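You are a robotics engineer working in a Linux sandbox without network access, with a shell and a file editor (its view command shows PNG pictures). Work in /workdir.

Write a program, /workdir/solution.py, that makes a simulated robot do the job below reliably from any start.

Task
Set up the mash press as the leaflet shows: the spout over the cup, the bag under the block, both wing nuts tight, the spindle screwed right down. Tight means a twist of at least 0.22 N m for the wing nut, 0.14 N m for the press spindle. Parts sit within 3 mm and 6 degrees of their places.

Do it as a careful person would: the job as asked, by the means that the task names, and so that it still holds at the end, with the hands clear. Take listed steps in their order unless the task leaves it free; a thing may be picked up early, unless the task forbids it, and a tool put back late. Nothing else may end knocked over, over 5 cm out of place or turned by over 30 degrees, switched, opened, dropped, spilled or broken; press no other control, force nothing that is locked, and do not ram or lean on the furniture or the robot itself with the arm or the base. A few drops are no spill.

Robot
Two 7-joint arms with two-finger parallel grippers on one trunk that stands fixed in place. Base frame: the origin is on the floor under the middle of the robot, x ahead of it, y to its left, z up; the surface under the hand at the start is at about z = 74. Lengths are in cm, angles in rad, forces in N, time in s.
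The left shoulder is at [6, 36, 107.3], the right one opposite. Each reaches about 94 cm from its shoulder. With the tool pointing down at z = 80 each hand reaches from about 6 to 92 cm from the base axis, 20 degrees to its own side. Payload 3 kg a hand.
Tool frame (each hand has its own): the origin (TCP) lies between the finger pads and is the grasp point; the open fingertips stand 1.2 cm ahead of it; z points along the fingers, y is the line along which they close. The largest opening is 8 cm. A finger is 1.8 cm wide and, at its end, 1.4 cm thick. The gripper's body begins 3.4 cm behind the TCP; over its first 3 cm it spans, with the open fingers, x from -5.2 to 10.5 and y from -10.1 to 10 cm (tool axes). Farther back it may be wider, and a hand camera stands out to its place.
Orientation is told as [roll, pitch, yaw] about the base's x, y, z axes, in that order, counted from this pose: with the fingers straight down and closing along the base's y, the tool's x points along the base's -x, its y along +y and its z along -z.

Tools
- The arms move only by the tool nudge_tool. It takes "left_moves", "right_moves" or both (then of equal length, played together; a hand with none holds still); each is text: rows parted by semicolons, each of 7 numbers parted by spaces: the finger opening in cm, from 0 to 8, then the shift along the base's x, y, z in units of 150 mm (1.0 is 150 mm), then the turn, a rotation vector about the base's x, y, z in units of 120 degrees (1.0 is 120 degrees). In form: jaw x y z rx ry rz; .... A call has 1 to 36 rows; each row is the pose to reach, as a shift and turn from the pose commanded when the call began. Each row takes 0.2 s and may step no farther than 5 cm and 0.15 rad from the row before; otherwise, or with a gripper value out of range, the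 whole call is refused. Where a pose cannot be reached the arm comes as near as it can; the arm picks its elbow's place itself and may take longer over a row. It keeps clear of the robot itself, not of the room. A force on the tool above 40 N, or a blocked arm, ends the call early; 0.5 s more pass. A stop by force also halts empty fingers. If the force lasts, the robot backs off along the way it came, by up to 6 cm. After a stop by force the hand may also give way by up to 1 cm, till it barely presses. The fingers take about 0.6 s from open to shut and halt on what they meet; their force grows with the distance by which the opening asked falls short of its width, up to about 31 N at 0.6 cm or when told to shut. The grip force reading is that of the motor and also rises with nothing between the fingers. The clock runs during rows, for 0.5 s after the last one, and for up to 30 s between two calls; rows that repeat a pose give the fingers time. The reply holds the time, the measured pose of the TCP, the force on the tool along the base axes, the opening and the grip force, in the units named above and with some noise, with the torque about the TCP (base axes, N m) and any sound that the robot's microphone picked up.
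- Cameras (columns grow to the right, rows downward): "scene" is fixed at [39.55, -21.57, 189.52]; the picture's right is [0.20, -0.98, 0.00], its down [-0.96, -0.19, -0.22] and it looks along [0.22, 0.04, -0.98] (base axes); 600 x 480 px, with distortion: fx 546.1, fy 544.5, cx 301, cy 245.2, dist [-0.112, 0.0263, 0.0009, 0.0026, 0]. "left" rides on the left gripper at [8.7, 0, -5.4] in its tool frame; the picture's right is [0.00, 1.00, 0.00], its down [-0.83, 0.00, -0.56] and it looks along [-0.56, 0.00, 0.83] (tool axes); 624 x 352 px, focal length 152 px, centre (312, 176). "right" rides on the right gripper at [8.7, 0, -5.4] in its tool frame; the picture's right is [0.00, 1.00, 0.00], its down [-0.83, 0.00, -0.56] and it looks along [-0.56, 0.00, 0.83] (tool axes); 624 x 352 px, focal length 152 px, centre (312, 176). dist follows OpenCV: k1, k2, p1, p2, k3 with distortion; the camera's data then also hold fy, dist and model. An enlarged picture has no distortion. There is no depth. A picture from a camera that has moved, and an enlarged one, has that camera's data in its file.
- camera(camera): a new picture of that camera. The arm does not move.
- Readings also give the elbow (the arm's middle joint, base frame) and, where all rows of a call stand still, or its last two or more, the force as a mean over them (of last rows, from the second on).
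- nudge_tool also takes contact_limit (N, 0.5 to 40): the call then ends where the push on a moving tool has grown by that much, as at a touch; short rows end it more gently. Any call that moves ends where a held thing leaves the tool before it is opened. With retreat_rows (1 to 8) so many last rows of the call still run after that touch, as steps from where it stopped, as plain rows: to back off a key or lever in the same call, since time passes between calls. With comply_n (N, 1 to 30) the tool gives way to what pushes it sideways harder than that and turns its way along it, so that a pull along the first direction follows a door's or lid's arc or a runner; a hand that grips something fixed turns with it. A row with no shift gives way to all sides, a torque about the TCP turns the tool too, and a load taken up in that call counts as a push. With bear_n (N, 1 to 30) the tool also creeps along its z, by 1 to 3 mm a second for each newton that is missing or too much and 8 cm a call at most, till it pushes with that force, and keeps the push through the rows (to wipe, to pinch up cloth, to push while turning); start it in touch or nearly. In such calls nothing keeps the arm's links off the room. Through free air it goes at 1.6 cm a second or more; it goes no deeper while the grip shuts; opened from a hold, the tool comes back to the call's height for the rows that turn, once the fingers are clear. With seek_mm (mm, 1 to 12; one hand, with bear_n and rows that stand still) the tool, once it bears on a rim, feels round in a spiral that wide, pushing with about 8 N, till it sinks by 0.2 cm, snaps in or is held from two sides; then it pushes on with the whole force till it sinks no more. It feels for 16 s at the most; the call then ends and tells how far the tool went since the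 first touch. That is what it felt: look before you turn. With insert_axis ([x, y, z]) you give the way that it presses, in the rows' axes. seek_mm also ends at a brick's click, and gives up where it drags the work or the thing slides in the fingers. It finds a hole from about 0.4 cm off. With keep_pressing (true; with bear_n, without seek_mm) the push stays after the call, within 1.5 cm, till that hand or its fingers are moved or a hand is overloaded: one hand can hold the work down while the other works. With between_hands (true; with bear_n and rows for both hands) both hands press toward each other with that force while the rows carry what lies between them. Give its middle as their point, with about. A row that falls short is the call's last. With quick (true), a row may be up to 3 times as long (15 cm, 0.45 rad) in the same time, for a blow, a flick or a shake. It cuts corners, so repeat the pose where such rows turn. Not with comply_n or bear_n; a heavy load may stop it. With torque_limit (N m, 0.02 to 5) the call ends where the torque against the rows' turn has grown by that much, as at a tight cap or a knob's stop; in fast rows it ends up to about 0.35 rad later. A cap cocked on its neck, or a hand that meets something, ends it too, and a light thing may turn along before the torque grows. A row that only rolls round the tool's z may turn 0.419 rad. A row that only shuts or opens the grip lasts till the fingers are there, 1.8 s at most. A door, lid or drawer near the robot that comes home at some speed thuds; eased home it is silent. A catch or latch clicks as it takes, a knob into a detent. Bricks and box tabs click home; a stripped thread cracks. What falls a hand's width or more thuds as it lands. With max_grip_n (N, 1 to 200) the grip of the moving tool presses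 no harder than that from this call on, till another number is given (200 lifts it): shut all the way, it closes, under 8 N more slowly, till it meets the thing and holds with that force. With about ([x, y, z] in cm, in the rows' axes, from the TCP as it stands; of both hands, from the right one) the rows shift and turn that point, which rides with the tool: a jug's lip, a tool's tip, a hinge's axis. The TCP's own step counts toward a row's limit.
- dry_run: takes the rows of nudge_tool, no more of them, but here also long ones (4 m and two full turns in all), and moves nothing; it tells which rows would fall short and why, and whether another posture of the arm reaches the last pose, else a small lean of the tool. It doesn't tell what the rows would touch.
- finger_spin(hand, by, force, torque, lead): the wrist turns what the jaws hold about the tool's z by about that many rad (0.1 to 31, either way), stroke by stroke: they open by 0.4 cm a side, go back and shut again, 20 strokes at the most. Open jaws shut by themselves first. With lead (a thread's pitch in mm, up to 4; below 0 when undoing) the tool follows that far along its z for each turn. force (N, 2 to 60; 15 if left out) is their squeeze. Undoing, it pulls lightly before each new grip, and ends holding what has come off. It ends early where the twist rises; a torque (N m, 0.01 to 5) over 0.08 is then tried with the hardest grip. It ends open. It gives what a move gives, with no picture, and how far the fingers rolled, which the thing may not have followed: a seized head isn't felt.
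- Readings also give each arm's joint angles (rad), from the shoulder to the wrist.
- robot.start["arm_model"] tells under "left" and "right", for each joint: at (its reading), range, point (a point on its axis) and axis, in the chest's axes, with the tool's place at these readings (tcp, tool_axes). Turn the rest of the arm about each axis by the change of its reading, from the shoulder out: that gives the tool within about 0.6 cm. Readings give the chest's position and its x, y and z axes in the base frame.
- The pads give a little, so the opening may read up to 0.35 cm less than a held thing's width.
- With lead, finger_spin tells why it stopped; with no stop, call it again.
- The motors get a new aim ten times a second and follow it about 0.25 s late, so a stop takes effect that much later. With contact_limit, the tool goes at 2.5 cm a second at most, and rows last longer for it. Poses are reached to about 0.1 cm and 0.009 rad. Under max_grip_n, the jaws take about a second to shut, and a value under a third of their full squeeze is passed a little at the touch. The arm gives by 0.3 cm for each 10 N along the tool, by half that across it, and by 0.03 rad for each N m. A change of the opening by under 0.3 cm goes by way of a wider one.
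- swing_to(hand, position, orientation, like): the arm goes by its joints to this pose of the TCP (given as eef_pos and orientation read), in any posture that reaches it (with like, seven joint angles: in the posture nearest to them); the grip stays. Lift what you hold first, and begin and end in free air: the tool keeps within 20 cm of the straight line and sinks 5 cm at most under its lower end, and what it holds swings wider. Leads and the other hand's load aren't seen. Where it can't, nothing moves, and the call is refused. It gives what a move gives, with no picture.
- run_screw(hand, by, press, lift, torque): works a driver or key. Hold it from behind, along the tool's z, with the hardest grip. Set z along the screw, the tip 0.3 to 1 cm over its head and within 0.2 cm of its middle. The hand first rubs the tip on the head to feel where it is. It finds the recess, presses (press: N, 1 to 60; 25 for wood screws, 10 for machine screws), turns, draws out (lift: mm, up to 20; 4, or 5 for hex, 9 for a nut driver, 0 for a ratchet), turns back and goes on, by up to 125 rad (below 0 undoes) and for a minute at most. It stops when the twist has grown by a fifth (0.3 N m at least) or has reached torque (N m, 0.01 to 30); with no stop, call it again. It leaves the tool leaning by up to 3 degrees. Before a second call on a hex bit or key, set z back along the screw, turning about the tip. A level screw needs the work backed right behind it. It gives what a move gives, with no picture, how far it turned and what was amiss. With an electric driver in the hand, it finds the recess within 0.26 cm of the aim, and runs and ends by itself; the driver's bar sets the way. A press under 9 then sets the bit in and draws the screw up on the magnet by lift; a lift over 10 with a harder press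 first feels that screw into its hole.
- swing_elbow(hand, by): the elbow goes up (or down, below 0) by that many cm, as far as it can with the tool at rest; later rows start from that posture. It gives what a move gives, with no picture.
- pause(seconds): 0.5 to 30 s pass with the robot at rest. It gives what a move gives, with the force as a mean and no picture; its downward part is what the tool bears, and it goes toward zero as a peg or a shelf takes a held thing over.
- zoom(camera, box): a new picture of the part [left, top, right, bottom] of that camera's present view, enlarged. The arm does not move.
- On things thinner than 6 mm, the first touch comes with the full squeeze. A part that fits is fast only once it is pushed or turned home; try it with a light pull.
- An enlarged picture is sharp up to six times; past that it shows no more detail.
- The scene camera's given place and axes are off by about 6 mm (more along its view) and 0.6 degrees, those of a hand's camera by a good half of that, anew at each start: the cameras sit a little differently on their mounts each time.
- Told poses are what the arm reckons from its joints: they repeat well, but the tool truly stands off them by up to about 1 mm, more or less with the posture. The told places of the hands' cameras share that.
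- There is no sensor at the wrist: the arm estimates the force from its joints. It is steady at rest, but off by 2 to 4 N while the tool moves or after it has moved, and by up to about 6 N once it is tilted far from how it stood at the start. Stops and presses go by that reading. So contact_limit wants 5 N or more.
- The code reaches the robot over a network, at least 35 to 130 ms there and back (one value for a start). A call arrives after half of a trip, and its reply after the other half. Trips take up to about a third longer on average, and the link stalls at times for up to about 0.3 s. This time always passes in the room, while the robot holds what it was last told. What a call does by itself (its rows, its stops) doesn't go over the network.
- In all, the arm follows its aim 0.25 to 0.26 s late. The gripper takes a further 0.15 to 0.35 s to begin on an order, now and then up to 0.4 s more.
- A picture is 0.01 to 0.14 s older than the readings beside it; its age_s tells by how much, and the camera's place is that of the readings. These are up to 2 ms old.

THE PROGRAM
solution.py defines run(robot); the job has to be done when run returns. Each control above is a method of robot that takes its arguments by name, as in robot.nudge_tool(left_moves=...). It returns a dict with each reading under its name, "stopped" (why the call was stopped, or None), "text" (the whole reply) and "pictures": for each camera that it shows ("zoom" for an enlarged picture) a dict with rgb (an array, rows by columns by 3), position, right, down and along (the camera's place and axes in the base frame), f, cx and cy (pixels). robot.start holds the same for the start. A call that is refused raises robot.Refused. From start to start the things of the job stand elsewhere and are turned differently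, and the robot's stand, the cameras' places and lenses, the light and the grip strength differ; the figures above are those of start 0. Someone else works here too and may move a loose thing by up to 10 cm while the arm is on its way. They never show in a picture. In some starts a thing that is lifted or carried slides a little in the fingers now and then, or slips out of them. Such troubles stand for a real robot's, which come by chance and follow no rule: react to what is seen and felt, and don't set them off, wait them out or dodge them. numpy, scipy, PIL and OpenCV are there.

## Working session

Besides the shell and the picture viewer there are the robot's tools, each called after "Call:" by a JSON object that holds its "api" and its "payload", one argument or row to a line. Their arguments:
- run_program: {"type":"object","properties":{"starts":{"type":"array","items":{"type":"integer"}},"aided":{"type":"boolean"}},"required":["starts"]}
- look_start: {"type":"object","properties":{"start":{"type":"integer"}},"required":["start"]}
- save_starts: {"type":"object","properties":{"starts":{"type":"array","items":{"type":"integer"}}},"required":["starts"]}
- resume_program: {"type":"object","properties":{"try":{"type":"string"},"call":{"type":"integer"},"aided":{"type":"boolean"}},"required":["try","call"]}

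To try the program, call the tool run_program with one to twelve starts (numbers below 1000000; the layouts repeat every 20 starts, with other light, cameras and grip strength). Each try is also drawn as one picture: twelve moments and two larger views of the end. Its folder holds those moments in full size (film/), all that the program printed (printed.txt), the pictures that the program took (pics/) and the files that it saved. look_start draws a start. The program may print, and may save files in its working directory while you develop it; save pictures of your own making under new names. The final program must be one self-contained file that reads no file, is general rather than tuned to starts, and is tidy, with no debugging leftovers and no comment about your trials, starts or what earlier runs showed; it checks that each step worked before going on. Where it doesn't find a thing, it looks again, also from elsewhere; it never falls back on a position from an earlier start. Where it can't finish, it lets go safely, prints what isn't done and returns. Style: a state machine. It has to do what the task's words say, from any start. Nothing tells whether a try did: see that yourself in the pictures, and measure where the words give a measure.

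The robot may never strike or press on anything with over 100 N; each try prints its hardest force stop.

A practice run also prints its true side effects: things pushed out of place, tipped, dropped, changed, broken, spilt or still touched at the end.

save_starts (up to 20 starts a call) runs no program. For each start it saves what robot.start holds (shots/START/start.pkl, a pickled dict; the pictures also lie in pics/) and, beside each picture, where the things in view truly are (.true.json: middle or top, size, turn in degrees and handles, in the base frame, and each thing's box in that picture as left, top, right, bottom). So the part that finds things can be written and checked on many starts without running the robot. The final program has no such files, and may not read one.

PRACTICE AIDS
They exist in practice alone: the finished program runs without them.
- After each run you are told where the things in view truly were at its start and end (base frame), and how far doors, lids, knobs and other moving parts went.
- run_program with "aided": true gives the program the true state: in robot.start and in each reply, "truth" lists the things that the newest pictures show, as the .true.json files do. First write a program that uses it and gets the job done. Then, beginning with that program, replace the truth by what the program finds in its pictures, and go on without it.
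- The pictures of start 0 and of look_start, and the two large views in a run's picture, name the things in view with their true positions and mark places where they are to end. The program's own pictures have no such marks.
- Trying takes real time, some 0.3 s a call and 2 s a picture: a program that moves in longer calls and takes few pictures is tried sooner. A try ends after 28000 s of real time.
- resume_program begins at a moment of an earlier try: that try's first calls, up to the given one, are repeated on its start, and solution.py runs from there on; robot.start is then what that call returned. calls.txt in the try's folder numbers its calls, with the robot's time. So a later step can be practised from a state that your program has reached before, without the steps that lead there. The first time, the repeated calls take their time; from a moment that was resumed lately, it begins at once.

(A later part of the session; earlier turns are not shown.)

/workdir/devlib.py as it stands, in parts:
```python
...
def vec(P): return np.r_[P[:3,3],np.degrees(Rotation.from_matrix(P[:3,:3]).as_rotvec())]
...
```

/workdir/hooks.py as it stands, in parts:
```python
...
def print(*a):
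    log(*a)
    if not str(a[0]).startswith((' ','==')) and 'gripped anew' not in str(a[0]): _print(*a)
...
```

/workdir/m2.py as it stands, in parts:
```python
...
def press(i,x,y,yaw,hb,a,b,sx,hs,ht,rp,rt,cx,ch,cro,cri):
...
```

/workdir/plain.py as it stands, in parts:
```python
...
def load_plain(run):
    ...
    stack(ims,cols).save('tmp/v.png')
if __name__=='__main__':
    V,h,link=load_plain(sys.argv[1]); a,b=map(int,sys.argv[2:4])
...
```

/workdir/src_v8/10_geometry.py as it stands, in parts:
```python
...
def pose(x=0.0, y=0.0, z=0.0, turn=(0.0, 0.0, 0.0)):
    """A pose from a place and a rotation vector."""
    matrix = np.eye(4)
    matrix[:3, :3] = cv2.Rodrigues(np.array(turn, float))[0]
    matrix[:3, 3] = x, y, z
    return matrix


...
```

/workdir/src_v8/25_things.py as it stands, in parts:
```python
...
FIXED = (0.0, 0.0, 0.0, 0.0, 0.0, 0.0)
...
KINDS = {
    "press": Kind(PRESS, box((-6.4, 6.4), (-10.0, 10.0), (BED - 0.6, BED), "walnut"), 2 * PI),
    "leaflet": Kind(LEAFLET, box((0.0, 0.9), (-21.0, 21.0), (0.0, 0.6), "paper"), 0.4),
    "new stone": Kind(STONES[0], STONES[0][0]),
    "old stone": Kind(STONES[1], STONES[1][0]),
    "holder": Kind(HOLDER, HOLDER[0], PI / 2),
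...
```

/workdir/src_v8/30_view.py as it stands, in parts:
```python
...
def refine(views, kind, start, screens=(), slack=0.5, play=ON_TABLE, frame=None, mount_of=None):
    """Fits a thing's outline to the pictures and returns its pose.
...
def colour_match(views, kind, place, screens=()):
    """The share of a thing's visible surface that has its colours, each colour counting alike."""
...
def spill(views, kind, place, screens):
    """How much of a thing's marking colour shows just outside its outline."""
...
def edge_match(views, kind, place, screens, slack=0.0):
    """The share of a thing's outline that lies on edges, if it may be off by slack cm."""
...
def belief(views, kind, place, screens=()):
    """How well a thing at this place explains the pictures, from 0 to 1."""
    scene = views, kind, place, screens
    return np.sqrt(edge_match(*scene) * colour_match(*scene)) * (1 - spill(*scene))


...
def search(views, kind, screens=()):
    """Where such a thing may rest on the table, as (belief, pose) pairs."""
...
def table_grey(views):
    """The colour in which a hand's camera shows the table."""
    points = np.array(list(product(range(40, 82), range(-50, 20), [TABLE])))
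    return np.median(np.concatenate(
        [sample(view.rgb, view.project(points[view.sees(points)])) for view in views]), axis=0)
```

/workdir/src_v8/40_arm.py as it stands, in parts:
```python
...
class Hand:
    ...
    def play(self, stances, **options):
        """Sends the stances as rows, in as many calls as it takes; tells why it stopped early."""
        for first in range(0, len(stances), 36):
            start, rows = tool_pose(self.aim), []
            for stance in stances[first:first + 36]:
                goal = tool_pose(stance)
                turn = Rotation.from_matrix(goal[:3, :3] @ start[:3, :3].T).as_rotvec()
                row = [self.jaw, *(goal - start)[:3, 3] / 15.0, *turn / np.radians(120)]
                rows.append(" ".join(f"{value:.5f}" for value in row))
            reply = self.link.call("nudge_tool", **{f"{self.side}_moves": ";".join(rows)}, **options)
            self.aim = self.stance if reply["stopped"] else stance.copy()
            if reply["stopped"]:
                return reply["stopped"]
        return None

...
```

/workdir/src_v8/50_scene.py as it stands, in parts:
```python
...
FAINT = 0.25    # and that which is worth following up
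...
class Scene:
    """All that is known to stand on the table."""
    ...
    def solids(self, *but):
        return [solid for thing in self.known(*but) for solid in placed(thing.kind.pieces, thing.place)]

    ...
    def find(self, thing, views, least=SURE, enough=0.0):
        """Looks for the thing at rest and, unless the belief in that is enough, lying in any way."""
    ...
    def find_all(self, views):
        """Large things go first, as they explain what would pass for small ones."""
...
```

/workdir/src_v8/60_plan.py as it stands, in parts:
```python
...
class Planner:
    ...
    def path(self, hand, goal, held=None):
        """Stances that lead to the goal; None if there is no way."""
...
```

Call:
{"api": "run_program", "payload": {
  "starts": [130,131,132,133,134,135,136,137,138,139]
}}

```text
start 130: the program ran to its end; ended at 938 s after 504 calls; force stops 0; side effects: none; picture: runs/067_start130/film.png
truly, at the start (base frame, cm): drip cup middle [53.9, -15.0, 75.8], turned 37.0 degrees; drip pan middle [62.4, 20.2, 75.0], turned 100.0 degrees; perforated barrel middle [67.1, 2.7, 77.3], turned 46.0 degrees; cassava mash bag middle [82.7, 8.8, 76.6], turned 58.0 degrees; pressing block middle [82.9, -31.9, 75.8], turned 173.0 degrees; cross beam middle [54.3, -41.5, 75.4], turned 21.0 degrees; wing nut middle [70.3, -31.7, 75.2], turned 100.0 degrees; wing nut middle [67.6, -40.9, 75.2], turned -94.0 degrees; press spindle middle [78.0, -48.1, 75.5], turned 109.0 degrees
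truly, at the end (base frame, cm): drip cup middle [62.1, -14.0, 76.4], turned 14.0 degrees; drip pan middle [70.3, -14.1, 79.5], turned -89.0 degrees; perforated barrel middle [72.1, -14.0, 82.2], turned 24.0 degrees; cassava mash bag middle [72.2, -14.0, 82.0], turned -28.0 degrees; pressing block middle [72.1, -14.1, 86.4], turned 162.0 degrees; cross beam middle [72.1, -14.0, 91.4], turned 90.0 degrees; wing nut middle [72.1, -6.2, 93.2], turned 3.0 degrees; wing nut middle [72.1, -21.8, 93.2], turned 174.0 degrees; press spindle middle [72.1, -14.0, 93.2], turned 101.0 degrees
bag: set down to be gripped anew
spindle: set down to be gripped anew
The press is set up.

start 131: the program ran to its end; ended at 922 s after 503 calls; force stops 0; side effects: none; picture: runs/067_start131/film.png
truly, at the start (base frame, cm): drip cup middle [54.2, -6.3, 75.8], turned -33.0 degrees; drip pan middle [50.9, 13.8, 75.0], turned -28.0 degrees; perforated barrel middle [78.6, -12.0, 77.3], turned 28.0 degrees; cassava mash bag middle [67.0, 3.6, 76.6], turned -85.0 degrees; pressing block middle [79.1, -37.0, 75.8], turned -100.0 degrees; cross beam middle [48.3, -30.2, 75.4], turned -78.0 degrees; wing nut middle [69.4, -39.2, 75.2], turned 87.0 degrees; wing nut middle [55.7, -44.2, 75.2], turned -13.0 degrees; press spindle middle [83.6, -48.2, 75.5], turned 109.0 degrees; new millstone middle [59.6, -62.5, 76.5], turned -80.0 degrees; spindle holder middle [73.1, -48.5, 75.8], turned -90.0 degrees
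truly, at the end (base frame, cm): drip cup middle [57.1, -19.0, 76.4], turned -113.0 degrees; drip pan middle [65.4, -19.0, 79.5], turned -92.0 degrees; perforated barrel middle [67.1, -19.0, 82.2], turned 30.0 degrees; cassava mash bag middle [67.1, -19.0, 82.0], turned -89.0 degrees; pressing block middle [67.2, -19.1, 86.4], turned -26.0 degrees; cross beam middle [67.1, -19.0, 91.4], turned -90.0 degrees; wing nut middle [67.1, -26.8, 93.2], turned -37.0 degrees; wing nut middle [67.1, -11.2, 93.2], turned 6.0 degrees; press spindle middle [67.1, -19.0, 93.2], turned 154.0 degrees
pan: it is not where it was
barrel: it slipped from the fingers
spindle: set down to be gripped anew
The press is set up.

start 132: the program ran to its end; ended at 1060 s after 568 calls; force stops 0; side effects: none; picture: runs/067_start132/film.png
truly, at the start (base frame, cm): drip cup middle [56.9, -8.4, 75.8], turned 42.0 degrees; drip pan middle [60.7, 6.6, 75.0], turned -24.0 degrees; perforated barrel middle [79.8, 11.8, 77.3], turned 61.0 degrees; cassava mash bag middle [69.4, 21.8, 76.6], turned -129.0 degrees; pressing block middle [83.4, -30.4, 75.8], turned -104.0 degrees; cross beam middle [42.7, -26.4, 75.4], turned 61.0 degrees; wing nut middle [69.4, -38.3, 75.2], turned 166.0 degrees; wing nut middle [68.5, -45.4, 75.2], turned 5.0 degrees; press spindle middle [93.5, -45.2, 75.5], turned -174.0 degrees
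truly, at the end (base frame, cm): drip cup middle [62.0, -14.0, 76.4], turned -47.0 degrees; drip pan middle [70.4, -14.0, 79.5], turned -91.0 degrees; perforated barrel middle [72.1, -13.9, 82.2], turned 34.0 degrees; cassava mash bag middle [72.1, -13.9, 82.0], turned -178.0 degrees; pressing block middle [72.1, -13.9, 86.4], turned -115.0 degrees; cross beam middle [72.0, -14.0, 91.4], turned 90.0 degrees; wing nut middle [72.1, -6.2, 93.2], turned -170.0 degrees; wing nut middle [72.1, -21.8, 93.2], turned -5.0 degrees; press spindle middle [72.0, -14.0, 93.2], turned 135.0 degrees
barrel: set down to be gripped anew
bag: set down to be gripped anew
block: could not get over it
nut: could not grip it
spindle: set down to be gripped anew
The press is set up.

start 133: the program ran to its end; ended at 1072 s after 548 calls; force stops 0; side effects: none; picture: runs/067_start133/film.png
truly, at the start (base frame, cm): drip cup middle [59.4, -4.6, 75.8], turned -36.0 degrees; drip pan middle [54.7, 11.7, 75.0], turned 43.0 degrees; perforated barrel middle [82.8, 7.2, 77.3], turned -180.0 degrees; cassava mash bag middle [73.4, 18.4, 76.6], turned -14.0 degrees; pressing block middle [83.9, -22.6, 75.8], turned 63.0 degrees; cross beam middle [45.2, -26.0, 75.4], turned 166.0 degrees; wing nut middle [65.2, -31.5, 75.2], turned 77.0 degrees; wing nut middle [58.5, -38.3, 75.2], turned 13.0 degrees; press spindle middle [80.3, -33.4, 75.5], turned 56.0 degrees
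truly, at the end (base frame, cm): drip cup middle [62.1, -14.0, 76.4], turned -148.0 degrees; drip pan middle [70.2, -14.0, 79.5], turned -91.0 degrees; perforated barrel middle [72.0, -14.0, 82.2], turned 74.0 degrees; cassava mash bag middle [72.0, -14.0, 82.0], turned -3.0 degrees; pressing block middle [72.0, -13.9, 86.4], turned 100.0 degrees; cross beam middle [72.0, -14.0, 91.4], turned -90.0 degrees; wing nut middle [72.1, -6.2, 93.2], turned 8.0 degrees; wing nut middle [72.1, -21.8, 93.2], turned -8.0 degrees; press spindle middle [72.0, -14.0, 93.2], turned 135.0 degrees
barrel: set down to be gripped anew
bag: set down to be gripped anew
block: could not get over it
block: no room for the fingers
spindle: set down to be gripped anew
The press is set up.

start 134: the program ran to its end; ended at 1103 s after 554 calls; force stops 1, the hardest at 40 N; side effects: none; picture: runs/067_start134/film.png
truly, at the start (base frame, cm): drip cup middle [64.9, 1.2, 75.8], turned 171.0 degrees; drip pan middle [67.8, 12.5, 75.0], turned 78.0 degrees; perforated barrel middle [82.6, 13.3, 77.3], turned -39.0 degrees; cassava mash bag middle [78.0, 24.6, 76.6], turned -165.0 degrees; pressing block middle [86.4, -25.5, 75.8], turned -63.0 degrees; cross beam middle [52.8, -25.2, 75.4], turned -117.0 degrees; wing nut middle [73.9, -25.5, 75.2], turned -163.0 degrees; wing nut middle [64.3, -33.3, 75.2], turned 101.0 degrees; press spindle middle [87.0, -41.0, 75.5], turned -125.0 degrees
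truly, at the end (base frame, cm): drip cup middle [67.1, -9.0, 76.4], turned 47.0 degrees; drip pan middle [75.4, -9.0, 79.5], turned -91.0 degrees; perforated barrel middle [77.0, -9.0, 82.2], turned -100.0 degrees; cassava mash bag middle [77.0, -9.0, 82.0], turned 135.0 degrees; pressing block middle [77.0, -9.0, 86.4], turned -56.0 degrees; cross beam middle [77.1, -9.0, 91.4], turned -90.0 degrees; wing nut middle [77.0, -1.2, 93.2], turned -170.0 degrees; wing nut middle [77.0, -16.8, 93.2], turned -10.0 degrees; press spindle middle [77.1, -9.0, 93.2], turned -157.0 degrees
pan: set down to be gripped anew
barrel: set down to be gripped anew
bag: set down to be gripped anew
The press is set up.

start 135: the program ran to its end; ended at 1843 s after 951 calls; force stops 2, the hardest at 43 N; side effects: mp holder was pushed out of place; picture: runs/067_start135/film.png
truly, at the start (base frame, cm): drip cup middle [48.7, -9.8, 75.8], turned -139.0 degrees; drip pan middle [61.2, 8.8, 75.0], turned 27.0 degrees; perforated barrel middle [78.7, -17.4, 77.3], turned 169.0 degrees; cassava mash bag middle [83.6, 8.1, 76.6], turned 95.0 degrees; pressing block middle [76.3, -38.6, 75.8], turned -135.0 degrees; cross beam middle [40.0, -44.9, 75.4], turned 127.0 degrees; wing nut middle [48.9, -31.2, 75.2], turned -153.0 degrees; wing nut middle [63.6, -42.4, 75.2], turned 173.0 degrees; press spindle middle [84.2, -47.5, 75.5], turned -7.0 degrees; new millstone middle [59.6, -62.5, 76.5], turned -80.0 degrees; spindle holder middle [73.0, -48.5, 75.8], turned -90.0 degrees
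truly, at the end (base frame, cm): drip cup middle [57.0, -19.0, 76.4], turned 172.0 degrees; drip pan middle [65.3, -19.0, 79.5], turned -91.0 degrees; perforated barrel middle [67.0, -19.0, 82.2], turned -100.0 degrees; cassava mash bag middle [67.1, -18.9, 82.0], turned -21.0 degrees; pressing block middle [67.1, -19.0, 86.4], turned -31.0 degrees; cross beam middle [67.1, -19.1, 91.4], turned -90.0 degrees; wing nut middle [67.0, -11.2, 93.2], turned -175.0 degrees; wing nut middle [67.0, -26.8, 93.2], turned 165.0 degrees; press spindle middle [67.1, -19.1, 93.2], turned 105.0 degrees
pan: it is not where it was
bag: set down to be gripped anew
nut: it slipped from the fingers
nut: it is not in its seat
nut: set down to be gripped anew
nut: it slipped from the fingers
nut: it is not in its seat
nut: set down to be gripped anew
nut: set down to be gripped anew
spindle: could not carry it over
spindle: could not carry it over
spindle: set down to be gripped anew
spindle: no room for the fingers
spindle: set down to be gripped anew
spindle: set down to be gripped anew
spindle: could not grip it
spindle: could not grip it
spindle: set down to be gripped anew
spindle: could not grip it
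spindle: could not grip it
spindle: could not grip it
spindle: set down to be gripped anew
spindle: could not grip it
spindle: could not grip it
spindle: set down to be gripped anew
The press is set up.

start 136: the program ran to its end; ended at 1171 s after 592 calls; force stops 0; side effects: none; picture: runs/067_start136/film.png
truly, at the start (base frame, cm): drip cup middle [44.9, -11.9, 75.8], turned 172.0 degrees; drip pan middle [55.1, 15.6, 75.0], turned 22.0 degrees; perforated barrel middle [71.5, 7.4, 77.3], turned 146.0 degrees; cassava mash bag middle [73.3, 24.9, 76.6], turned -56.0 degrees; pressing block middle [77.9, -33.8, 75.8], turned -105.0 degrees; cross beam middle [56.3, -36.0, 75.4], turned -76.0 degrees; wing nut middle [54.5, -17.5, 75.2], turned -121.0 degrees; wing nut middle [64.2, -36.7, 75.2], turned 53.0 degrees; press spindle middle [88.9, -41.5, 75.5], turned -34.0 degrees; new millstone middle [64.6, -57.5, 76.5], turned -80.0 degrees; spindle holder middle [78.1, -43.5, 75.8], turned -90.0 degrees; thumb nut middle [58.1, -67.5, 74.8], turned 90.0 degrees; cracked millstone middle [79.1, -57.5, 76.5], turned -90.0 degrees
truly, at the end (base frame, cm): drip cup middle [62.1, -13.9, 76.4], turned 123.0 degrees; drip pan middle [70.4, -13.9, 79.5], turned -92.0 degrees; perforated barrel middle [72.1, -14.0, 82.2], turned 134.0 degrees; cassava mash bag middle [72.1, -14.0, 82.0], turned -88.0 degrees; pressing block middle [72.1, -14.0, 86.4], turned -152.0 degrees; cross beam middle [72.1, -14.0, 91.4], turned -90.0 degrees; wing nut middle [72.1, -6.2, 93.2], turned -179.0 degrees; wing nut middle [72.1, -21.8, 93.2], turned -2.0 degrees; press spindle middle [72.1, -14.0, 93.2], turned 102.0 degrees
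bag: it is not where it was
bag: set down to be gripped anew
bag: it slipped from the fingers
beam: it slipped from the fingers
nut: it slipped from the fingers
spindle: set down to be gripped anew
The press is set up.

start 137: the program ran to its end; ended at 998 s after 541 calls; force stops 0; side effects: none; picture: runs/067_start137/film.png
truly, at the start (base frame, cm): drip cup middle [46.6, -11.2, 75.8], turned -166.0 degrees; drip pan middle [54.2, 6.3, 75.0], turned 82.0 degrees; perforated barrel middle [79.1, -14.5, 77.3], turned -178.0 degrees; cassava mash bag middle [73.2, 0.2, 76.6], turned -65.0 degrees; pressing block middle [77.7, -38.0, 75.8], turned -131.0 degrees; cross beam middle [45.0, -27.6, 75.4], turned 130.0 degrees; wing nut middle [59.1, -42.0, 75.2], turned -126.0 degrees; wing nut middle [63.4, -51.5, 75.2], turned 148.0 degrees; press spindle middle [81.3, -49.7, 75.5], turned 177.0 degrees
truly, at the end (base frame, cm): drip cup middle [57.1, -19.1, 76.4], turned 143.0 degrees; drip pan middle [65.4, -19.0, 79.5], turned -88.0 degrees; perforated barrel middle [67.1, -19.0, 82.2], turned -78.0 degrees; cassava mash bag middle [67.0, -19.1, 82.0], turned -73.0 degrees; pressing block middle [67.1, -19.1, 86.4], turned -44.0 degrees; cross beam middle [67.1, -19.1, 91.4], turned -90.0 degrees; wing nut middle [67.0, -26.8, 93.2], turned 174.0 degrees; wing nut middle [67.0, -11.2, 93.2], turned -131.0 degrees; press spindle middle [67.1, -19.1, 93.2], turned -135.0 degrees
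cup: it is not where it was
barrel: it slipped from the fingers
bag: it slipped from the fingers
beam: it slipped from the fingers
spindle: set down to be gripped anew
The press is set up.

start 138: the program ran to its end; ended at 966 s after 497 calls; force stops 0; side effects: none; picture: runs/067_start138/film.png
truly, at the start (base frame, cm): drip cup middle [58.0, 2.8, 75.8], turned -140.0 degrees; drip pan middle [61.0, 18.5, 75.0], turned 33.0 degrees; perforated barrel middle [75.8, 7.0, 77.3], turned 116.0 degrees; cassava mash bag middle [88.1, 15.5, 76.6], turned -72.0 degrees; pressing block middle [81.1, -30.3, 75.8], turned 12.0 degrees; cross beam middle [52.3, -12.0, 75.4], turned -56.0 degrees; wing nut middle [62.1, -34.7, 75.2], turned -154.0 degrees; wing nut middle [58.8, -40.7, 75.2], turned -94.0 degrees; press spindle middle [93.8, -42.2, 75.5], turned -43.0 degrees
truly, at the end (base frame, cm): drip cup middle [62.0, -14.0, 76.4], turned 171.0 degrees; drip pan middle [70.4, -14.0, 79.5], turned -91.0 degrees; perforated barrel middle [72.1, -13.9, 82.2], turned 149.0 degrees; cassava mash bag middle [72.1, -14.0, 82.0], turned 174.0 degrees; pressing block middle [72.2, -14.0, 86.4], turned -37.0 degrees; cross beam middle [72.1, -14.0, 91.4], turned -90.0 degrees; wing nut middle [72.1, -6.2, 93.2], turned 177.0 degrees; wing nut middle [72.1, -21.8, 93.2], turned 179.0 degrees; press spindle middle [72.1, -14.0, 93.2], turned 101.0 degrees
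bag: set down to be gripped anew
spindle: set down to be gripped anew
The press is set up.

start 139: the program ran to its end; ended at 1015 s after 517 calls; force stops 0; side effects: none; picture: runs/067_start139/film.png
truly, at the start (base frame, cm): drip cup middle [55.1, -2.6, 75.8], turned -141.0 degrees; drip pan middle [52.0, 13.8, 75.0], turned -94.0 degrees; perforated barrel middle [82.4, -26.6, 77.3], turned 66.0 degrees; cassava mash bag middle [74.2, 18.8, 76.6], turned 143.0 degrees; pressing block middle [76.2, -38.9, 75.8], turned -44.0 degrees; cross beam middle [59.9, -40.2, 75.4], turned -92.0 degrees; wing nut middle [66.9, -34.8, 75.2], turned 82.0 degrees; wing nut middle [69.8, -48.6, 75.2], turned -92.0 degrees; press spindle middle [83.5, -45.5, 75.5], turned 21.0 degrees
truly, at the end (base frame, cm): drip cup middle [62.0, -19.0, 76.4], turned 166.0 degrees; drip pan middle [70.4, -19.0, 79.5], turned -91.0 degrees; perforated barrel middle [72.0, -19.1, 82.2], turned 145.0 degrees; cassava mash bag middle [72.2, -18.9, 82.0], turned 83.0 degrees; pressing block middle [72.0, -19.1, 86.4], turned 35.0 degrees; cross beam middle [72.1, -19.0, 91.4], turned -90.0 degrees; wing nut middle [72.1, -11.2, 93.2], turned 2.0 degrees; wing nut middle [72.1, -26.8, 93.2], turned 165.0 degrees; press spindle middle [72.1, -19.0, 93.2], turned 112.0 degrees
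bag: set down to be gripped anew
nut: set down to be gripped anew
spindle: set down to be gripped anew
The press is set up.
```

```bash
cd /workdir; python3 - <<'E'
import os
print(os.path.exists('shots/135/start.pkl'), sorted(os.listdir('shots')))
E
```

```text
False ['0', '1', '10', '11', '12', '122', '123', '124', '127', '129', '13', '14', '15', '16', '17', '18', '19', '2', '20', '21', '3', '32', '38', '4', '5', '6', '7', '8', '9']
```

Call:
{"api": "save_starts", "payload": {
  "starts": [132,133,134,135]
}}

```text
shots/132: start.pkl, pics/000_scene.true.json, pics/000_right.true.json, pics/000_left.true.json
shots/133: start.pkl, pics/000_scene.true.json, pics/000_right.true.json, pics/000_left.true.json
shots/134: start.pkl, pics/000_scene.true.json, pics/000_right.true.json, pics/000_left.true.json
shots/135: start.pkl, pics/000_scene.true.json, pics/000_right.true.json, pics/000_left.true.json
```

View /workdir/runs/067_start135/film.png

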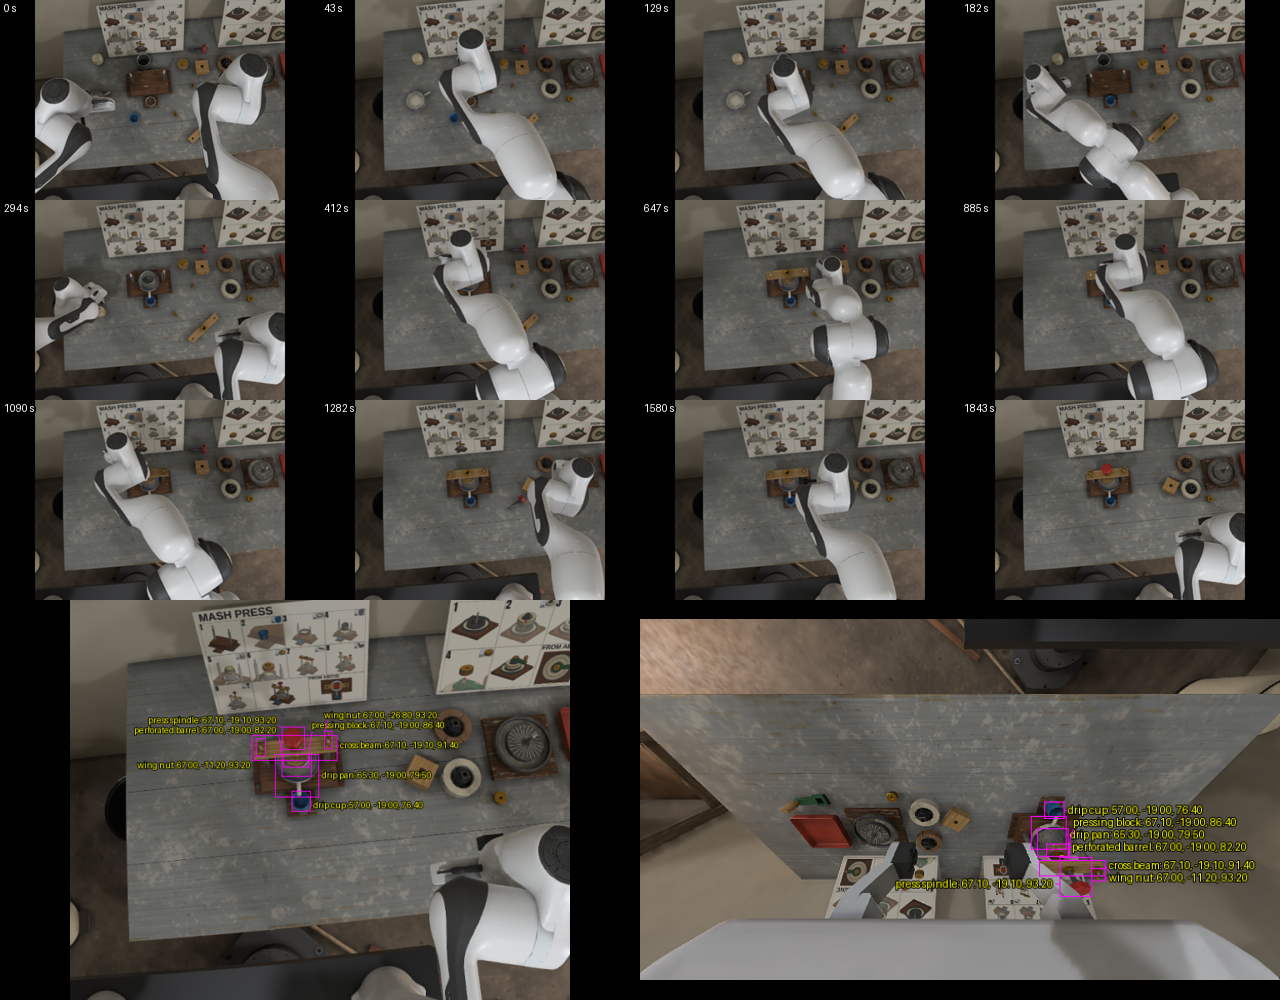

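```bash
cd /workdir && python3 plain.py 067_start135 560 900 | awk '$2>1140 && $2<1720' | tr -s ' ' | awk '{z=$5+0; if ($3=="[") z=$6+0; if (z<96 || $2<1300) print}' | paste - - | cut -c1-150; awk '$2>1150 && $2<1275' runs/067_start135/calls.txt | sed 's/ s / /; s/nudge_tool/n/' | paste -s
```

```text
614 1142.7 [ 74.53 -47.6 100.98 -0.17 0. -0. ]	617 1147.2 [ 79.88 -39.05 100.99 -1.74 0. -0. ]
620 1156.5 [ 79.91 -38.24 98. -1.73 0. -0. ]	623 1161.2 [ 74.7 -46.71 97.93 -0.16 -0. -0. ]
625 1164.8 [ 77.16 -56.39 97.92 1.42 0. 0. ]	627 1168.5 [ 79.11 -47.36 98.01 2.99 -0. -0. ]
630 1192.2 [ 84.43 -48.17 88.04 -0.42 -0.24 -0.55]	633 1201.8 [ 84.34 -48.05 88.04 -0.44 -0.26 -0.54]
638 1209.2 [ 84.24 -48.05 82.04 -0.34 -0.2 -0.56]	645 1222.6 [ 55.37 -33.98 101.03 -1.74 -0. 0. ]
647 1226.3 [ 43.92 -42.26 100.98 -0.16 0. -0. ]	650 1230.8 [ 52.15 -53.67 100.98 1.41 0. -0. ]
652 1234.5 [ 63.66 -45.46 100.96 2.98 0. 0. ]	657 1252.6 [ 55.08 -43.99 81.68 -0.54 -0. -0. ]
662 1259.9 [ 55.28 -44.05 75.69 -0.54 -0. -0. ]	673 1277.8 [ 63.94 -45.94 101.02 2.97 -0.01 0.01]
676 1282.3 [ 52.5 -54.06 100.99 1.4 -0. -0. ]	678 1286.0 [ 44.32 -42.62 100.98 -0.17 -0. -0. ]
681 1290.8 [ 55.81 -34.36 100.95 -1.74 0. -0. ]	686 1299.8 [ 55.26 -46.17 82.13 -1.07 0.79 0.42]
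702 1340.4 [ 55.22 -46.25 82.22 -1.08 0.79 0.43]	719 1380.7 [ 55.16 -46.28 82.21 -1.08 -0. 0. ]
724 1388.5 [ 55.12 -46.27 76.22 -1.08 -0. -0. ]	743 1425.3 [ 56. -45.16 82.15 -0.56 0.4 0.63]
762 1468.2 [ 55.93 -45.23 82.16 -0.57 0.4 0.64]	781 1510.5 [ 55.98 -45.17 82.17 -0.55 0.39 0.64]
800 1547.5 [ 53.41 -43.5 81.7 2.58 0. -0. ]	804 1553.6 [ 53.37 -43.53 75.66 2.59 0. -0. ]
823 1592.8 [ 53.86 -46.7 82.16 -1.62 0.6 -0.03]	839 1633.0 [ 53.92 -46.7 82.17 -1.62 0.6 -0.03]
858 1671.5 [ 53.96 -43.65 81.64 1.51 0. 0. ]	863 1678.5 [ 54.12 -43.42 75.68 1.52 -0.01 0. ]
881 1712.0 [ 56.53 -44.11 82.18 -0.09 0.06 0.6 ]	885 1718.8 [ 56.58 -44.12 76.19 -0.07 0.05 0.6 ]
618 1155.2 swing_elbow	619 1156.4 n	620 1156.5 zoom	621 1157.5 swing_elbow	622 1161.1 n	623 1161.2 zoom	624 1164.8 n	625 1164.8 zoom	626 1168.5 n	627 1168.5 zoom	628 1184.9 swing_elbow	629 1192.2 n	630 1192.2 zoom	631 1200.6 swing_elbow	632 1201.8 n	633 1201.8 zoom	634 1202.8 swing_elbow	635 1205.2 n	636 1207.8 n	637 1209.1 n	638 1209.2 zoom	639 1213.2 n	640 1214.2 n	641 1215.2 n	642 1216.2 n	643 1218.1 n	644 1222.5 n	645 1222.6 zoom	646 1226.2 n	647 1226.3 zoom	648 1227.1 swing_elbow	649 1230.7 n	650 1230.8 zoom	651 1234.4 n	652 1234.5 zoom	653 1243.7 swing_elbow	654 1250.3 n	655 1251.6 swing_elbow	656 1252.5 n	657 1252.6 zoom	658 1254.0 swing_elbow	659 1256.1 n	660 1258.7 n	661 1259.9 n	662 1259.9 zoom	663 1261.0 swing_elbow	664 1266.3 n	665 1267.2 swing_elbow	666 1268.1 n	667 1269.0 swing_elbow	668 1271.4 n	669 1272.5 n	670 1274.3 n
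```

```bash
cd /workdir && python3 plain.py 067_start135 590 612 | tr -s ' '; awk '$2>1100 && $2<1143' runs/067_start135/calls.txt | sed 's/ s / /; s/nudge_tool/n/' | paste -s; python3 plain.py 067_start135 0 0 617 620 623 630 633 638 645 650 657 662 673 686 >/dev/null
```

```text
590 1095.9 [ 66.95 -11.16 99.41 1.48 0. -0. ]
594 1108.3 [ 84.17 -48.51 81.62 1.45 -0. 0. ]
598 1114.4 [ 84.07 -48.32 75.72 1.44 0. 0. ]
609 1134.2 [ 78.94 -48.26 100.91 2.97 -0. -0. ]
612 1139.1 [ 76.92 -57.28 100.99 1.4 -0. 0. ]
591 1103.4 swing_elbow	592 1106.7 n	593 1108.2 n	594 1108.3 zoom	595 1110.7 n	596 1113.2 n	597 1114.4 n	598 1114.4 zoom	599 1118.2 n	600 1119.7 pause	601 1120.6 swing_elbow	602 1124.0 n	603 1124.9 n	604 1126.4 pause	605 1127.6 n	606 1128.8 n	607 1130.6 n	608 1134.1 n	609 1134.2 zoom	610 1135.4 swing_elbow	611 1139.0 n	612 1139.1 zoom	613 1142.7 n	614 1142.7 zoom
```

View /workdir/tmp/v.png

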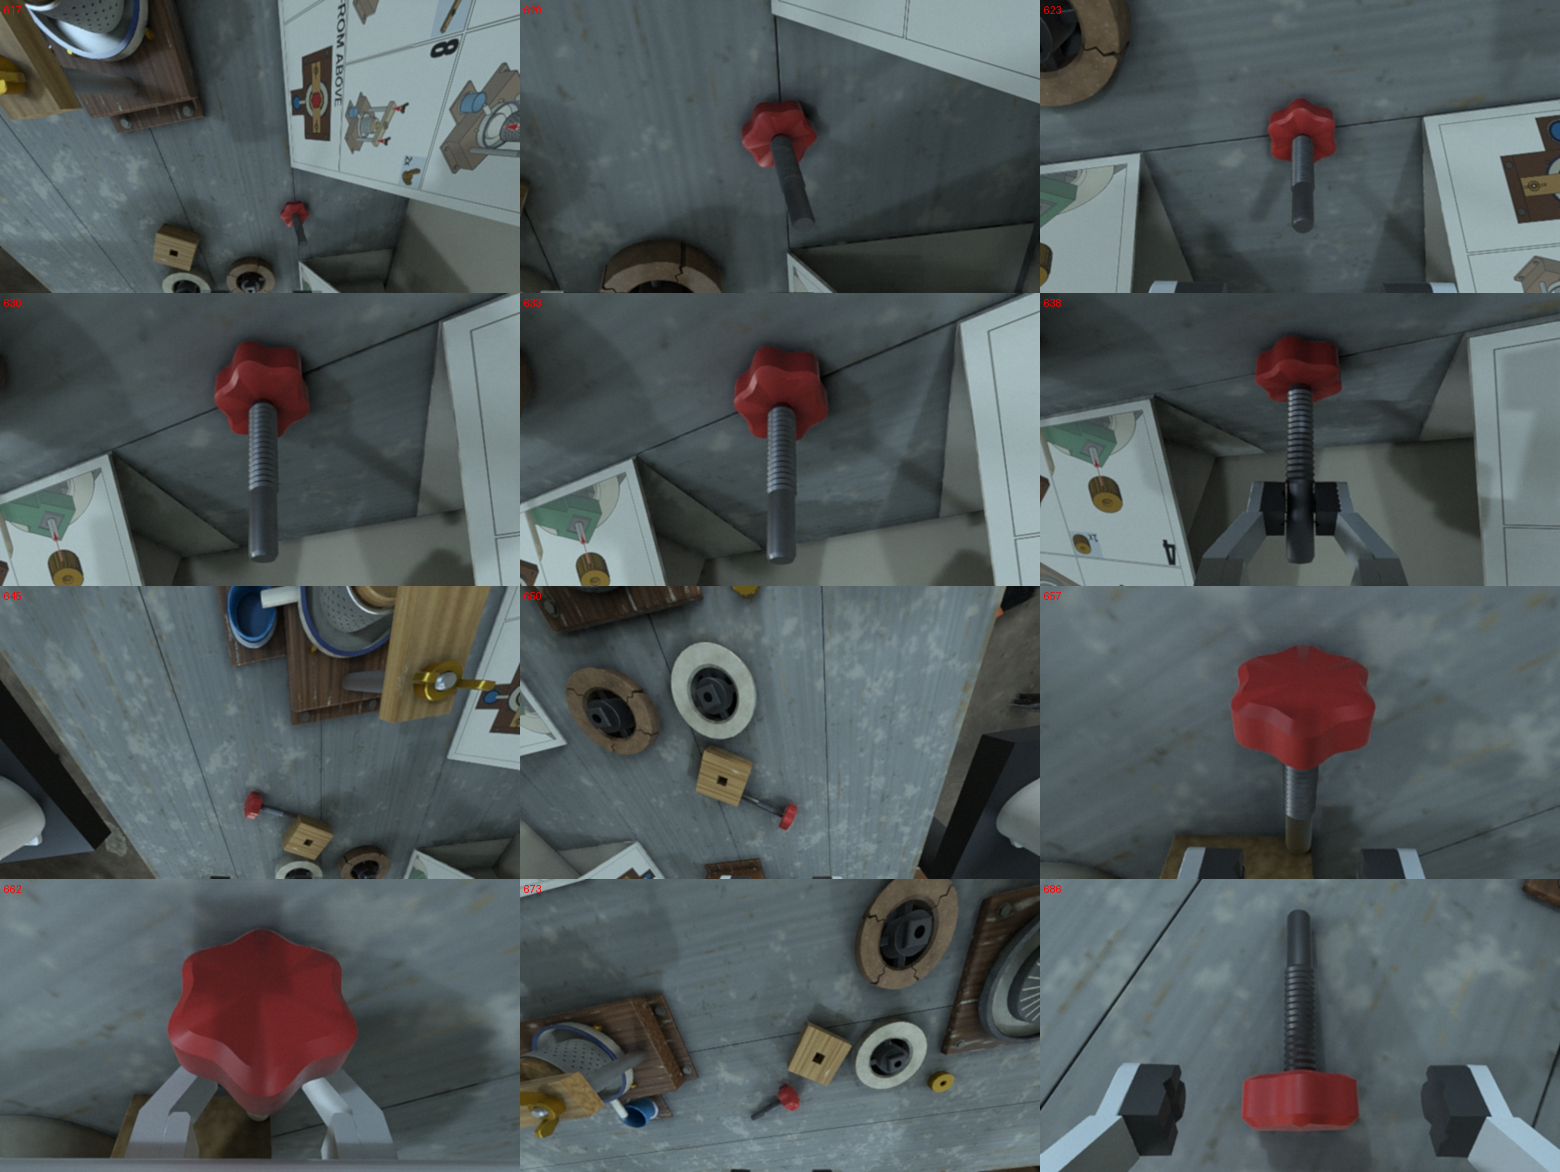

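```bash
cd /workdir && sed -n 260,450p src/30_view.py; cat > t_135.py <<'E'
from plain import *
def survey(run):
    V,h,link=load_plain(run); ns=sorted(V); H={s:types.SimpleNamespace(side=s,mount=np.eye(4),white=None,width=8.0) for s in('left','right')}
    left,right,close=[V[n] for n in ns[:4]],[V[n] for n in ns[4:11]],[V[n] for n in ns[11:15]]
    for v in left: v.hand=H['left']
    for n in ns[4:]: V[n].hand=H['right']
    H['left'].white=table_grey(left); H['right'].white=table_grey(right)
    sc=Scene(); press=sc.press; sc.find(press,right,FAINT)
    for slack in(.8,.5): press.place=refine(right,press.kind,press.place,(),slack,mount_of=H['right'])
    press.place=refine(right+close,press.kind,press.place,(),0.2,mount_of=H['right'])
    for slack in(.8,.5): refine(left,press.kind,press.place,(),slack,FIXED,mount_of=H['left'])
    sc.find_all(right+left); return V,H,sc,right+left
if __name__=='__main__':
    V,H,sc,views=survey(sys.argv[1])
    for t in sc.things: print(t.name,None if t.place is None else (vec(t.place)[[0,1,2,5]],round(belief(views,t.kind,t.place,sc.solids(t)),2)))
    K=KINDS['holder']; hp=refine(views,K,sc.press.place@pose(6,-29.5),sc.solids(sc.things[5]))
    a=(views,K,hp,sc.solids(sc.things[5])); print(vec(hp),belief(*a),edge_match(*a),colour_match(*a),spill(*a))
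    print([(round(m,2),vec(p)[[0,1,5]]) for m,p in search(views,K,sc.solids(sc.things[5]))])
E
python3 t_135.py 067_start135
```

```text
def by_accent(views, kind, place, screens):
    """Of the poses that look like this one, that in which the thing's accent shows best."""
    accent = kind.accent
    points, total = carry_each(place @ accent.alike, accent.points), 0.0
    for view in views:
        tone, width = np.float32(view.tones()[..., accent.tone]), accent.width * view.scale(place[:3, 3])
        ridges = cv2.GaussianBlur(tone, (0, 0), width) - cv2.GaussianBlur(tone, (0, 0), 3 * width)
        total += np.tanh(sample(ridges, view.project(points)) / 0.08) * view.sees(points, screens)
    return place @ accent.alike[np.argmax(np.sum(total, axis=1))] if views else place


def by_shading(views, place):
    """The pose of the bag in the barrel, where its top is a bright disc that fades at the rim."""
    run = spaced(-0.6, 0.6, 0.03)
    shifts, total = np.array(list(product(run, run, [0.0]))), 0.0
    for view in views:
        level = cv2.GaussianBlur(np.float32(view.rgb).mean(axis=2), (0, 0), 0.08 * view.scale(place[:3, 3]))
        for radius, sign in ((2.2, 1), (2.65, -1)):
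            ring = carry(place, Tube.circle(radius, 4.9, 0.3)[0])
            total += sign * sample(level, view.project(ring + shifts[:, None])).mean(axis=1)
    return pose(*shifts[np.argmax(total)]) @ place if views else place


def confirmed(views, kind, place, screens):
    """The belief in a fitted pose, and that pose, put right by the thing's accent if it has one."""
    if kind.accent and kind.rests(place):
        turned = by_accent(views, kind, place, screens)
        if abs(tilt_of(turned) - tilt_of(place)) > 0.5:
            return 0.0, place
        place = refine(views, kind, turned, screens, 0.0) if kind.period else place
    return belief(views, kind, place, screens), place


CELL = 0.4
MILL_SIDE = -66.0       # the y beyond which the table holds only the mill and its parts
GRID = np.stack(np.meshgrid(np.arange(28, 102, CELL), np.arange(-104, 44, CELL), indexing="ij"), -1)


def from_above(views, colour, height, screens=()):
    """For each view: how the colour lies in the plane at that height; NaN where it is unseen."""
    points = np.dstack([GRID, np.full(GRID.shape[:2], TABLE + height)]).reshape(-1, 3)
    maps = []
    for view in views:
        values = sample(view.likeness(colour), view.project(points))
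        maps.append(np.where(view.sees(points), values, np.nan).reshape(GRID.shape[:2]))
    taken = distance(screens, points).reshape(GRID.shape[:2]) < 0.3
    return np.where(taken, np.nan, maps)


def guesses(views, kind, screens):
    """Lists of poses, one for each spot where the kind's mark shows on the table."""
    x, y, height = (kind.rest @ kind.mark.frame)[:3, 3]
    maps = from_above(views, kind.mark.colour, height, screens)
    shown = (np.nansum(maps, axis=0) + 0.03) / (np.isfinite(maps).sum(axis=0) + 0.3)
    count = int(np.linalg.norm(kind.mark.half) / CELL) + 5
    run = np.arange(-count, count + 1) * CELL
    patch = np.stack(np.meshgrid(run, run, [height], indexing="ij"), -1)[:, :, 0]
    places, merits = [yawed(yaw) @ pose(-x, -y) @ kind.rest for yaw in kind.yaws(kind.rest)], []
    for place in places:
        gap = distance(placed([kind.mark], place), patch)
        inside, around = gap < 0.1, (gap < 1.7) & (distance(placed(kind.marked, place), patch) > 0.7)
        kernel = inside / inside.sum() - 0.7 * around / around.sum()
        merits.append(cv2.filter2D(shown, -1, kernel, borderType=cv2.BORDER_CONSTANT))
    merits = np.array(merits)
    best = merits.max(axis=0)
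    peaks = (best == ndimage.maximum_filter(best, 9)) & (best > max(0.08, 0.3 * best.max()))
    lists = []
    for i, j in sorted(np.argwhere(peaks), key=lambda cell: -best[tuple(cell)]):
        taken = [solid for earlier in lists for solid in placed([kind.mark], earlier[0])]
        if len(lists) < 8 and distance(taken, np.r_[GRID[i, j], TABLE + height]) > 1.5:
            lists.append([pose(*GRID[i, j], TABLE) @ places[k] for k in np.argsort(-merits[:, i, j])
                          if merits[k, i, j] > 0.8 * best[i, j]])
    return lists


def nearest_views(views, spot, screens, count):
    return sorted((view for view in views if view.sees(spot[None], screens)[0]),
                  key=lambda view: -view.scale(spot))[:count]


def search(views, kind, screens=()):
    """Where such a thing may rest on the table, as (belief, pose) pairs."""
    for places in guesses(views, kind, screens):
        near = nearest_views(views, (places[0] @ kind.mark.frame)[:3, 3], screens, 4)
        if colour_match(near, kind, places[0], screens) < 0.15:
            continue
        for slack in (0.45, 0.0):
            place = likeliest(near[:3], kind, places, (), slack)
            place = refine(near, kind, place, screens, slack * (1 + 0.1 * kind.size))
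            shift = pose(*(place @ kind.mark.frame)[:2, 3] - (places[0] @ kind.mark.frame)[:2, 3])
            places = [place] + [shift @ other for other in places]
        yield confirmed(near, kind, place, screens)


def filling(views, kind, points, screens):
    """How surely the points are filled with the kind's tints, by those views that can tell."""
    values = np.array([sample(view.tinted(kind.tints), view.project(points)) for view in views])
    framed = np.array([view.frames(points) for view in views])
    likely = (values > 0.3).sum(axis=0) >= np.maximum(0.4 * framed.sum(axis=0), 2)
    points, values = points[likely], values[:, likely]
    twins = [solid for solid in screens if solid[0].colour in (*kind.tints, "paper")]
    for view, row in zip(views, values):
        eye = view.camera[:3, 3]
        row[~view.sees(points, screens) | hidden(twins, eye + 4 * (points - eye), eye)] = 2.0
    lowest_three = np.sort(np.vstack([values, np.full(len(points), 2.0)]), axis=0)[:3]
    filled = np.zeros(len(likely), np.float32)
    filled[likely] = np.where(lowest_three > 1, 0.2, lowest_three).mean(axis=0) ** 2
    return filled


def lumps(views, kind, screens):
    """The middles of the largest lumps of the kind's tints that no known thing explains."""
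    grid = GRID[:, GRID[0, :, 1] > MILL_SIDE][::2, ::2]
    layers = [np.dstack([grid, np.full(grid.shape[:2], z)]) for z in TABLE + np.arange(0.8, 22, 2 * CELL)]
    filled = np.array([filling(views, kind, layer.reshape(-1, 3), screens) for layer in layers])
    filled = filled.reshape(-1, *layers[0].shape[:2])
    labels, count = ndimage.label(filled > max(0.25, 0.45 * filled.max()), np.ones((3, 3, 3)))
    masses = ndimage.sum(filled ** 2, labels, range(1, count + 1))
    return [np.average(np.array(layers)[labels == k + 1], axis=0, weights=filled[labels == k + 1])
            for k in np.argsort(-masses)[:3]]


def climbs(views, kind, middle, screens):
    """Poses in which the thing fills out the lump at this middle, found by random search; one upright."""
    body = kind.skin if "red" not in kind.tints else kind.skin[kind.colours == "red"]
    centre, faces = body.mean(axis=0), ConvexHull(body).equations
    shell = body + 0.8 * faces[np.argmax(body @ faces[:, :3].T + faces[:, 3], axis=1), :3]
    shell = shell[(shell @ faces[:, :3].T + faces[:, 3]).max(axis=1) > 0.5]
    run = np.arange(-3 - 0.7 * kind.size, 3 + 0.7 * kind.size, CELL)
    cube = middle + np.stack(np.meshgrid(run, run, run, indexing="ij"), -1).reshape(-1, 3)
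    taken = (distance(screens, cube) < -0.2) | (cube[:, 2] < TABLE - 0.2)
    filled = np.zeros(len(cube))
    filled[~taken] = filling(views, kind, cube[~taken], screens)
    filled, taken = (np.float32(values).reshape(3 * [len(run)]) for values in (filled, taken))

    def mean_at(volume, places, points):
        cells = (carry_each(places, points[::len(points) // 120 + 1]) - middle - run[0]) / CELL
        return ndimage.map_coordinates(volume, cells.transpose(2, 0, 1), order=1).mean(axis=1)

    chance = np.random.default_rng(0)
    places, merits = np.array(400 * [pose(*middle - centre)]), np.full(400, -9.0)
    for stride in [9.0, *np.geomspace(1.0, 0.1, 50)]:
        moves = np.array(400 * [np.eye(4)])
        moves[:, :3, :3] = Rotation.from_rotvec(chance.normal(0, 0.3 * stride, (400, 3))).as_matrix()
        moves[:, :3, 3] = chance.normal(0, 0.6 * min(stride, 1.0), (400, 3))
        tried = places @ pose(*centre) @ moves @ pose(*-centre)
        heights = tried[:, 2] @ np.r_[centre, 1.0] - middle[2]
        gains = (mean_at(filled, tried, body) - 0.7 * mean_at(filled, tried, shell)
                 - 2 * mean_at(taken, tried, kind.skin) - 0.04 * heights)
        places[gains > merits], merits = tried[gains > merits], np.maximum(gains, merits)
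    distinct, apart = [], np.clip(0.13 * kind.size, 0.5, 0.8)
    for place in places[np.argsort(-merits)]:
        points = carry(place, kind.skin)
        if len(distinct) < 10 and all(distance(placed(kind.pieces, other), points).max() > apart
                                      for other in distinct):
            distinct.append(place)
    return distinct + [pose(*carry(distinct[0], centre) - centre)]


def fit_freely(views, kind, place, screens):
    """The belief in the pose near this one that fits best, and that pose."""
    for slack in (0.5, 0.0):
        place = by_accent(views, kind, place, screens) if kind.accent else place
        place = refine(views, kind, place, screens, slack, LOOSE, pose(*carry(place, kind.skin).mean(axis=0)))
    return belief(views, kind, place, screens), place


def hunt(views, kind, screens=(), former=None):
    """Where such a thing may lie in any way, also on other things, as (belief, pose) pairs."""
    if former is not None:
        yield fit_freely(views, kind, former, screens)
    for middle in lumps(views, kind, screens):
        near = nearest_views(views, middle, (), 5)
        fallen = [refine(near, kind, pose(*middle[:2], TABLE) @ place, screens, 1.0) for place in kind.fallen]
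        for place in climbs(near, kind, middle, screens) + fallen if len(near) > 1 else ():
            yield fit_freely(near, kind, place, screens)


def table_grey(views):
    """The colour in which a hand's camera shows the table."""
    points = np.array(list(product(range(40, 82), range(-50, 20), [TABLE])))
    return np.median(np.concatenate(
        [sample(view.rgb, view.project(points[view.sees(points)])) for view in views]), axis=0)


press (array([ 66.95, -18.96,  74.  ,   0.07]), np.float64(0.73))
leaflet (array([ 84.81, -19.02,  74.  ,  -0.19]), np.float64(0.72))
leaflet (array([ 85.03, -81.  ,  74.  ,   0.14]), np.float64(0.59))
new stone (array([ 59.5 , -62.49,  74.  ,  -0.15]), np.float64(0.59))
old stone (array([ 73.96, -62.46,  74.  ,   0.03]), np.float64(0.62))
holder (array([ 73.02, -48.47,  74.  ,   0.01]), np.float64(0.77))
cup (array([48.67, -9.81, 74.  ,  0.03]), np.float64(0.72))
pan (array([ 60.46,  10.34,  74.  , 116.86]), np.float64(0.72))
barrel (array([ 78.55, -17.36,  74.  ,   0.11]), np.float64(0.76))
bag (array([83.52,  8.02, 74.  ,  0.09]), np.float64(0.7))
block (array([ 76.16, -38.59,  74.  ,   0.07]), np.float64(0.8))
beam (array([ 39.92, -44.92,  74.  ,  36.88]), np.float64(0.85))
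nut (array([ 63.51, -42.32,  74.  ,  -6.62]), np.float64(0.66))
nut (array([ 48.78, -31.24,  74.  ,  27.24]), np.float64(0.63))
spindle (array([ 84.82, -42.48,  74.63,  -5.56]), np.float64(0.7))
[ 73.01 -48.47  74.     0.     0.     0.14] 0.7660220749282983 0.7966126671632165 0.8322064 0.05918951643172105
[(np.float64(0.76), array([ 73.02, -48.47,   0.01]))]
```

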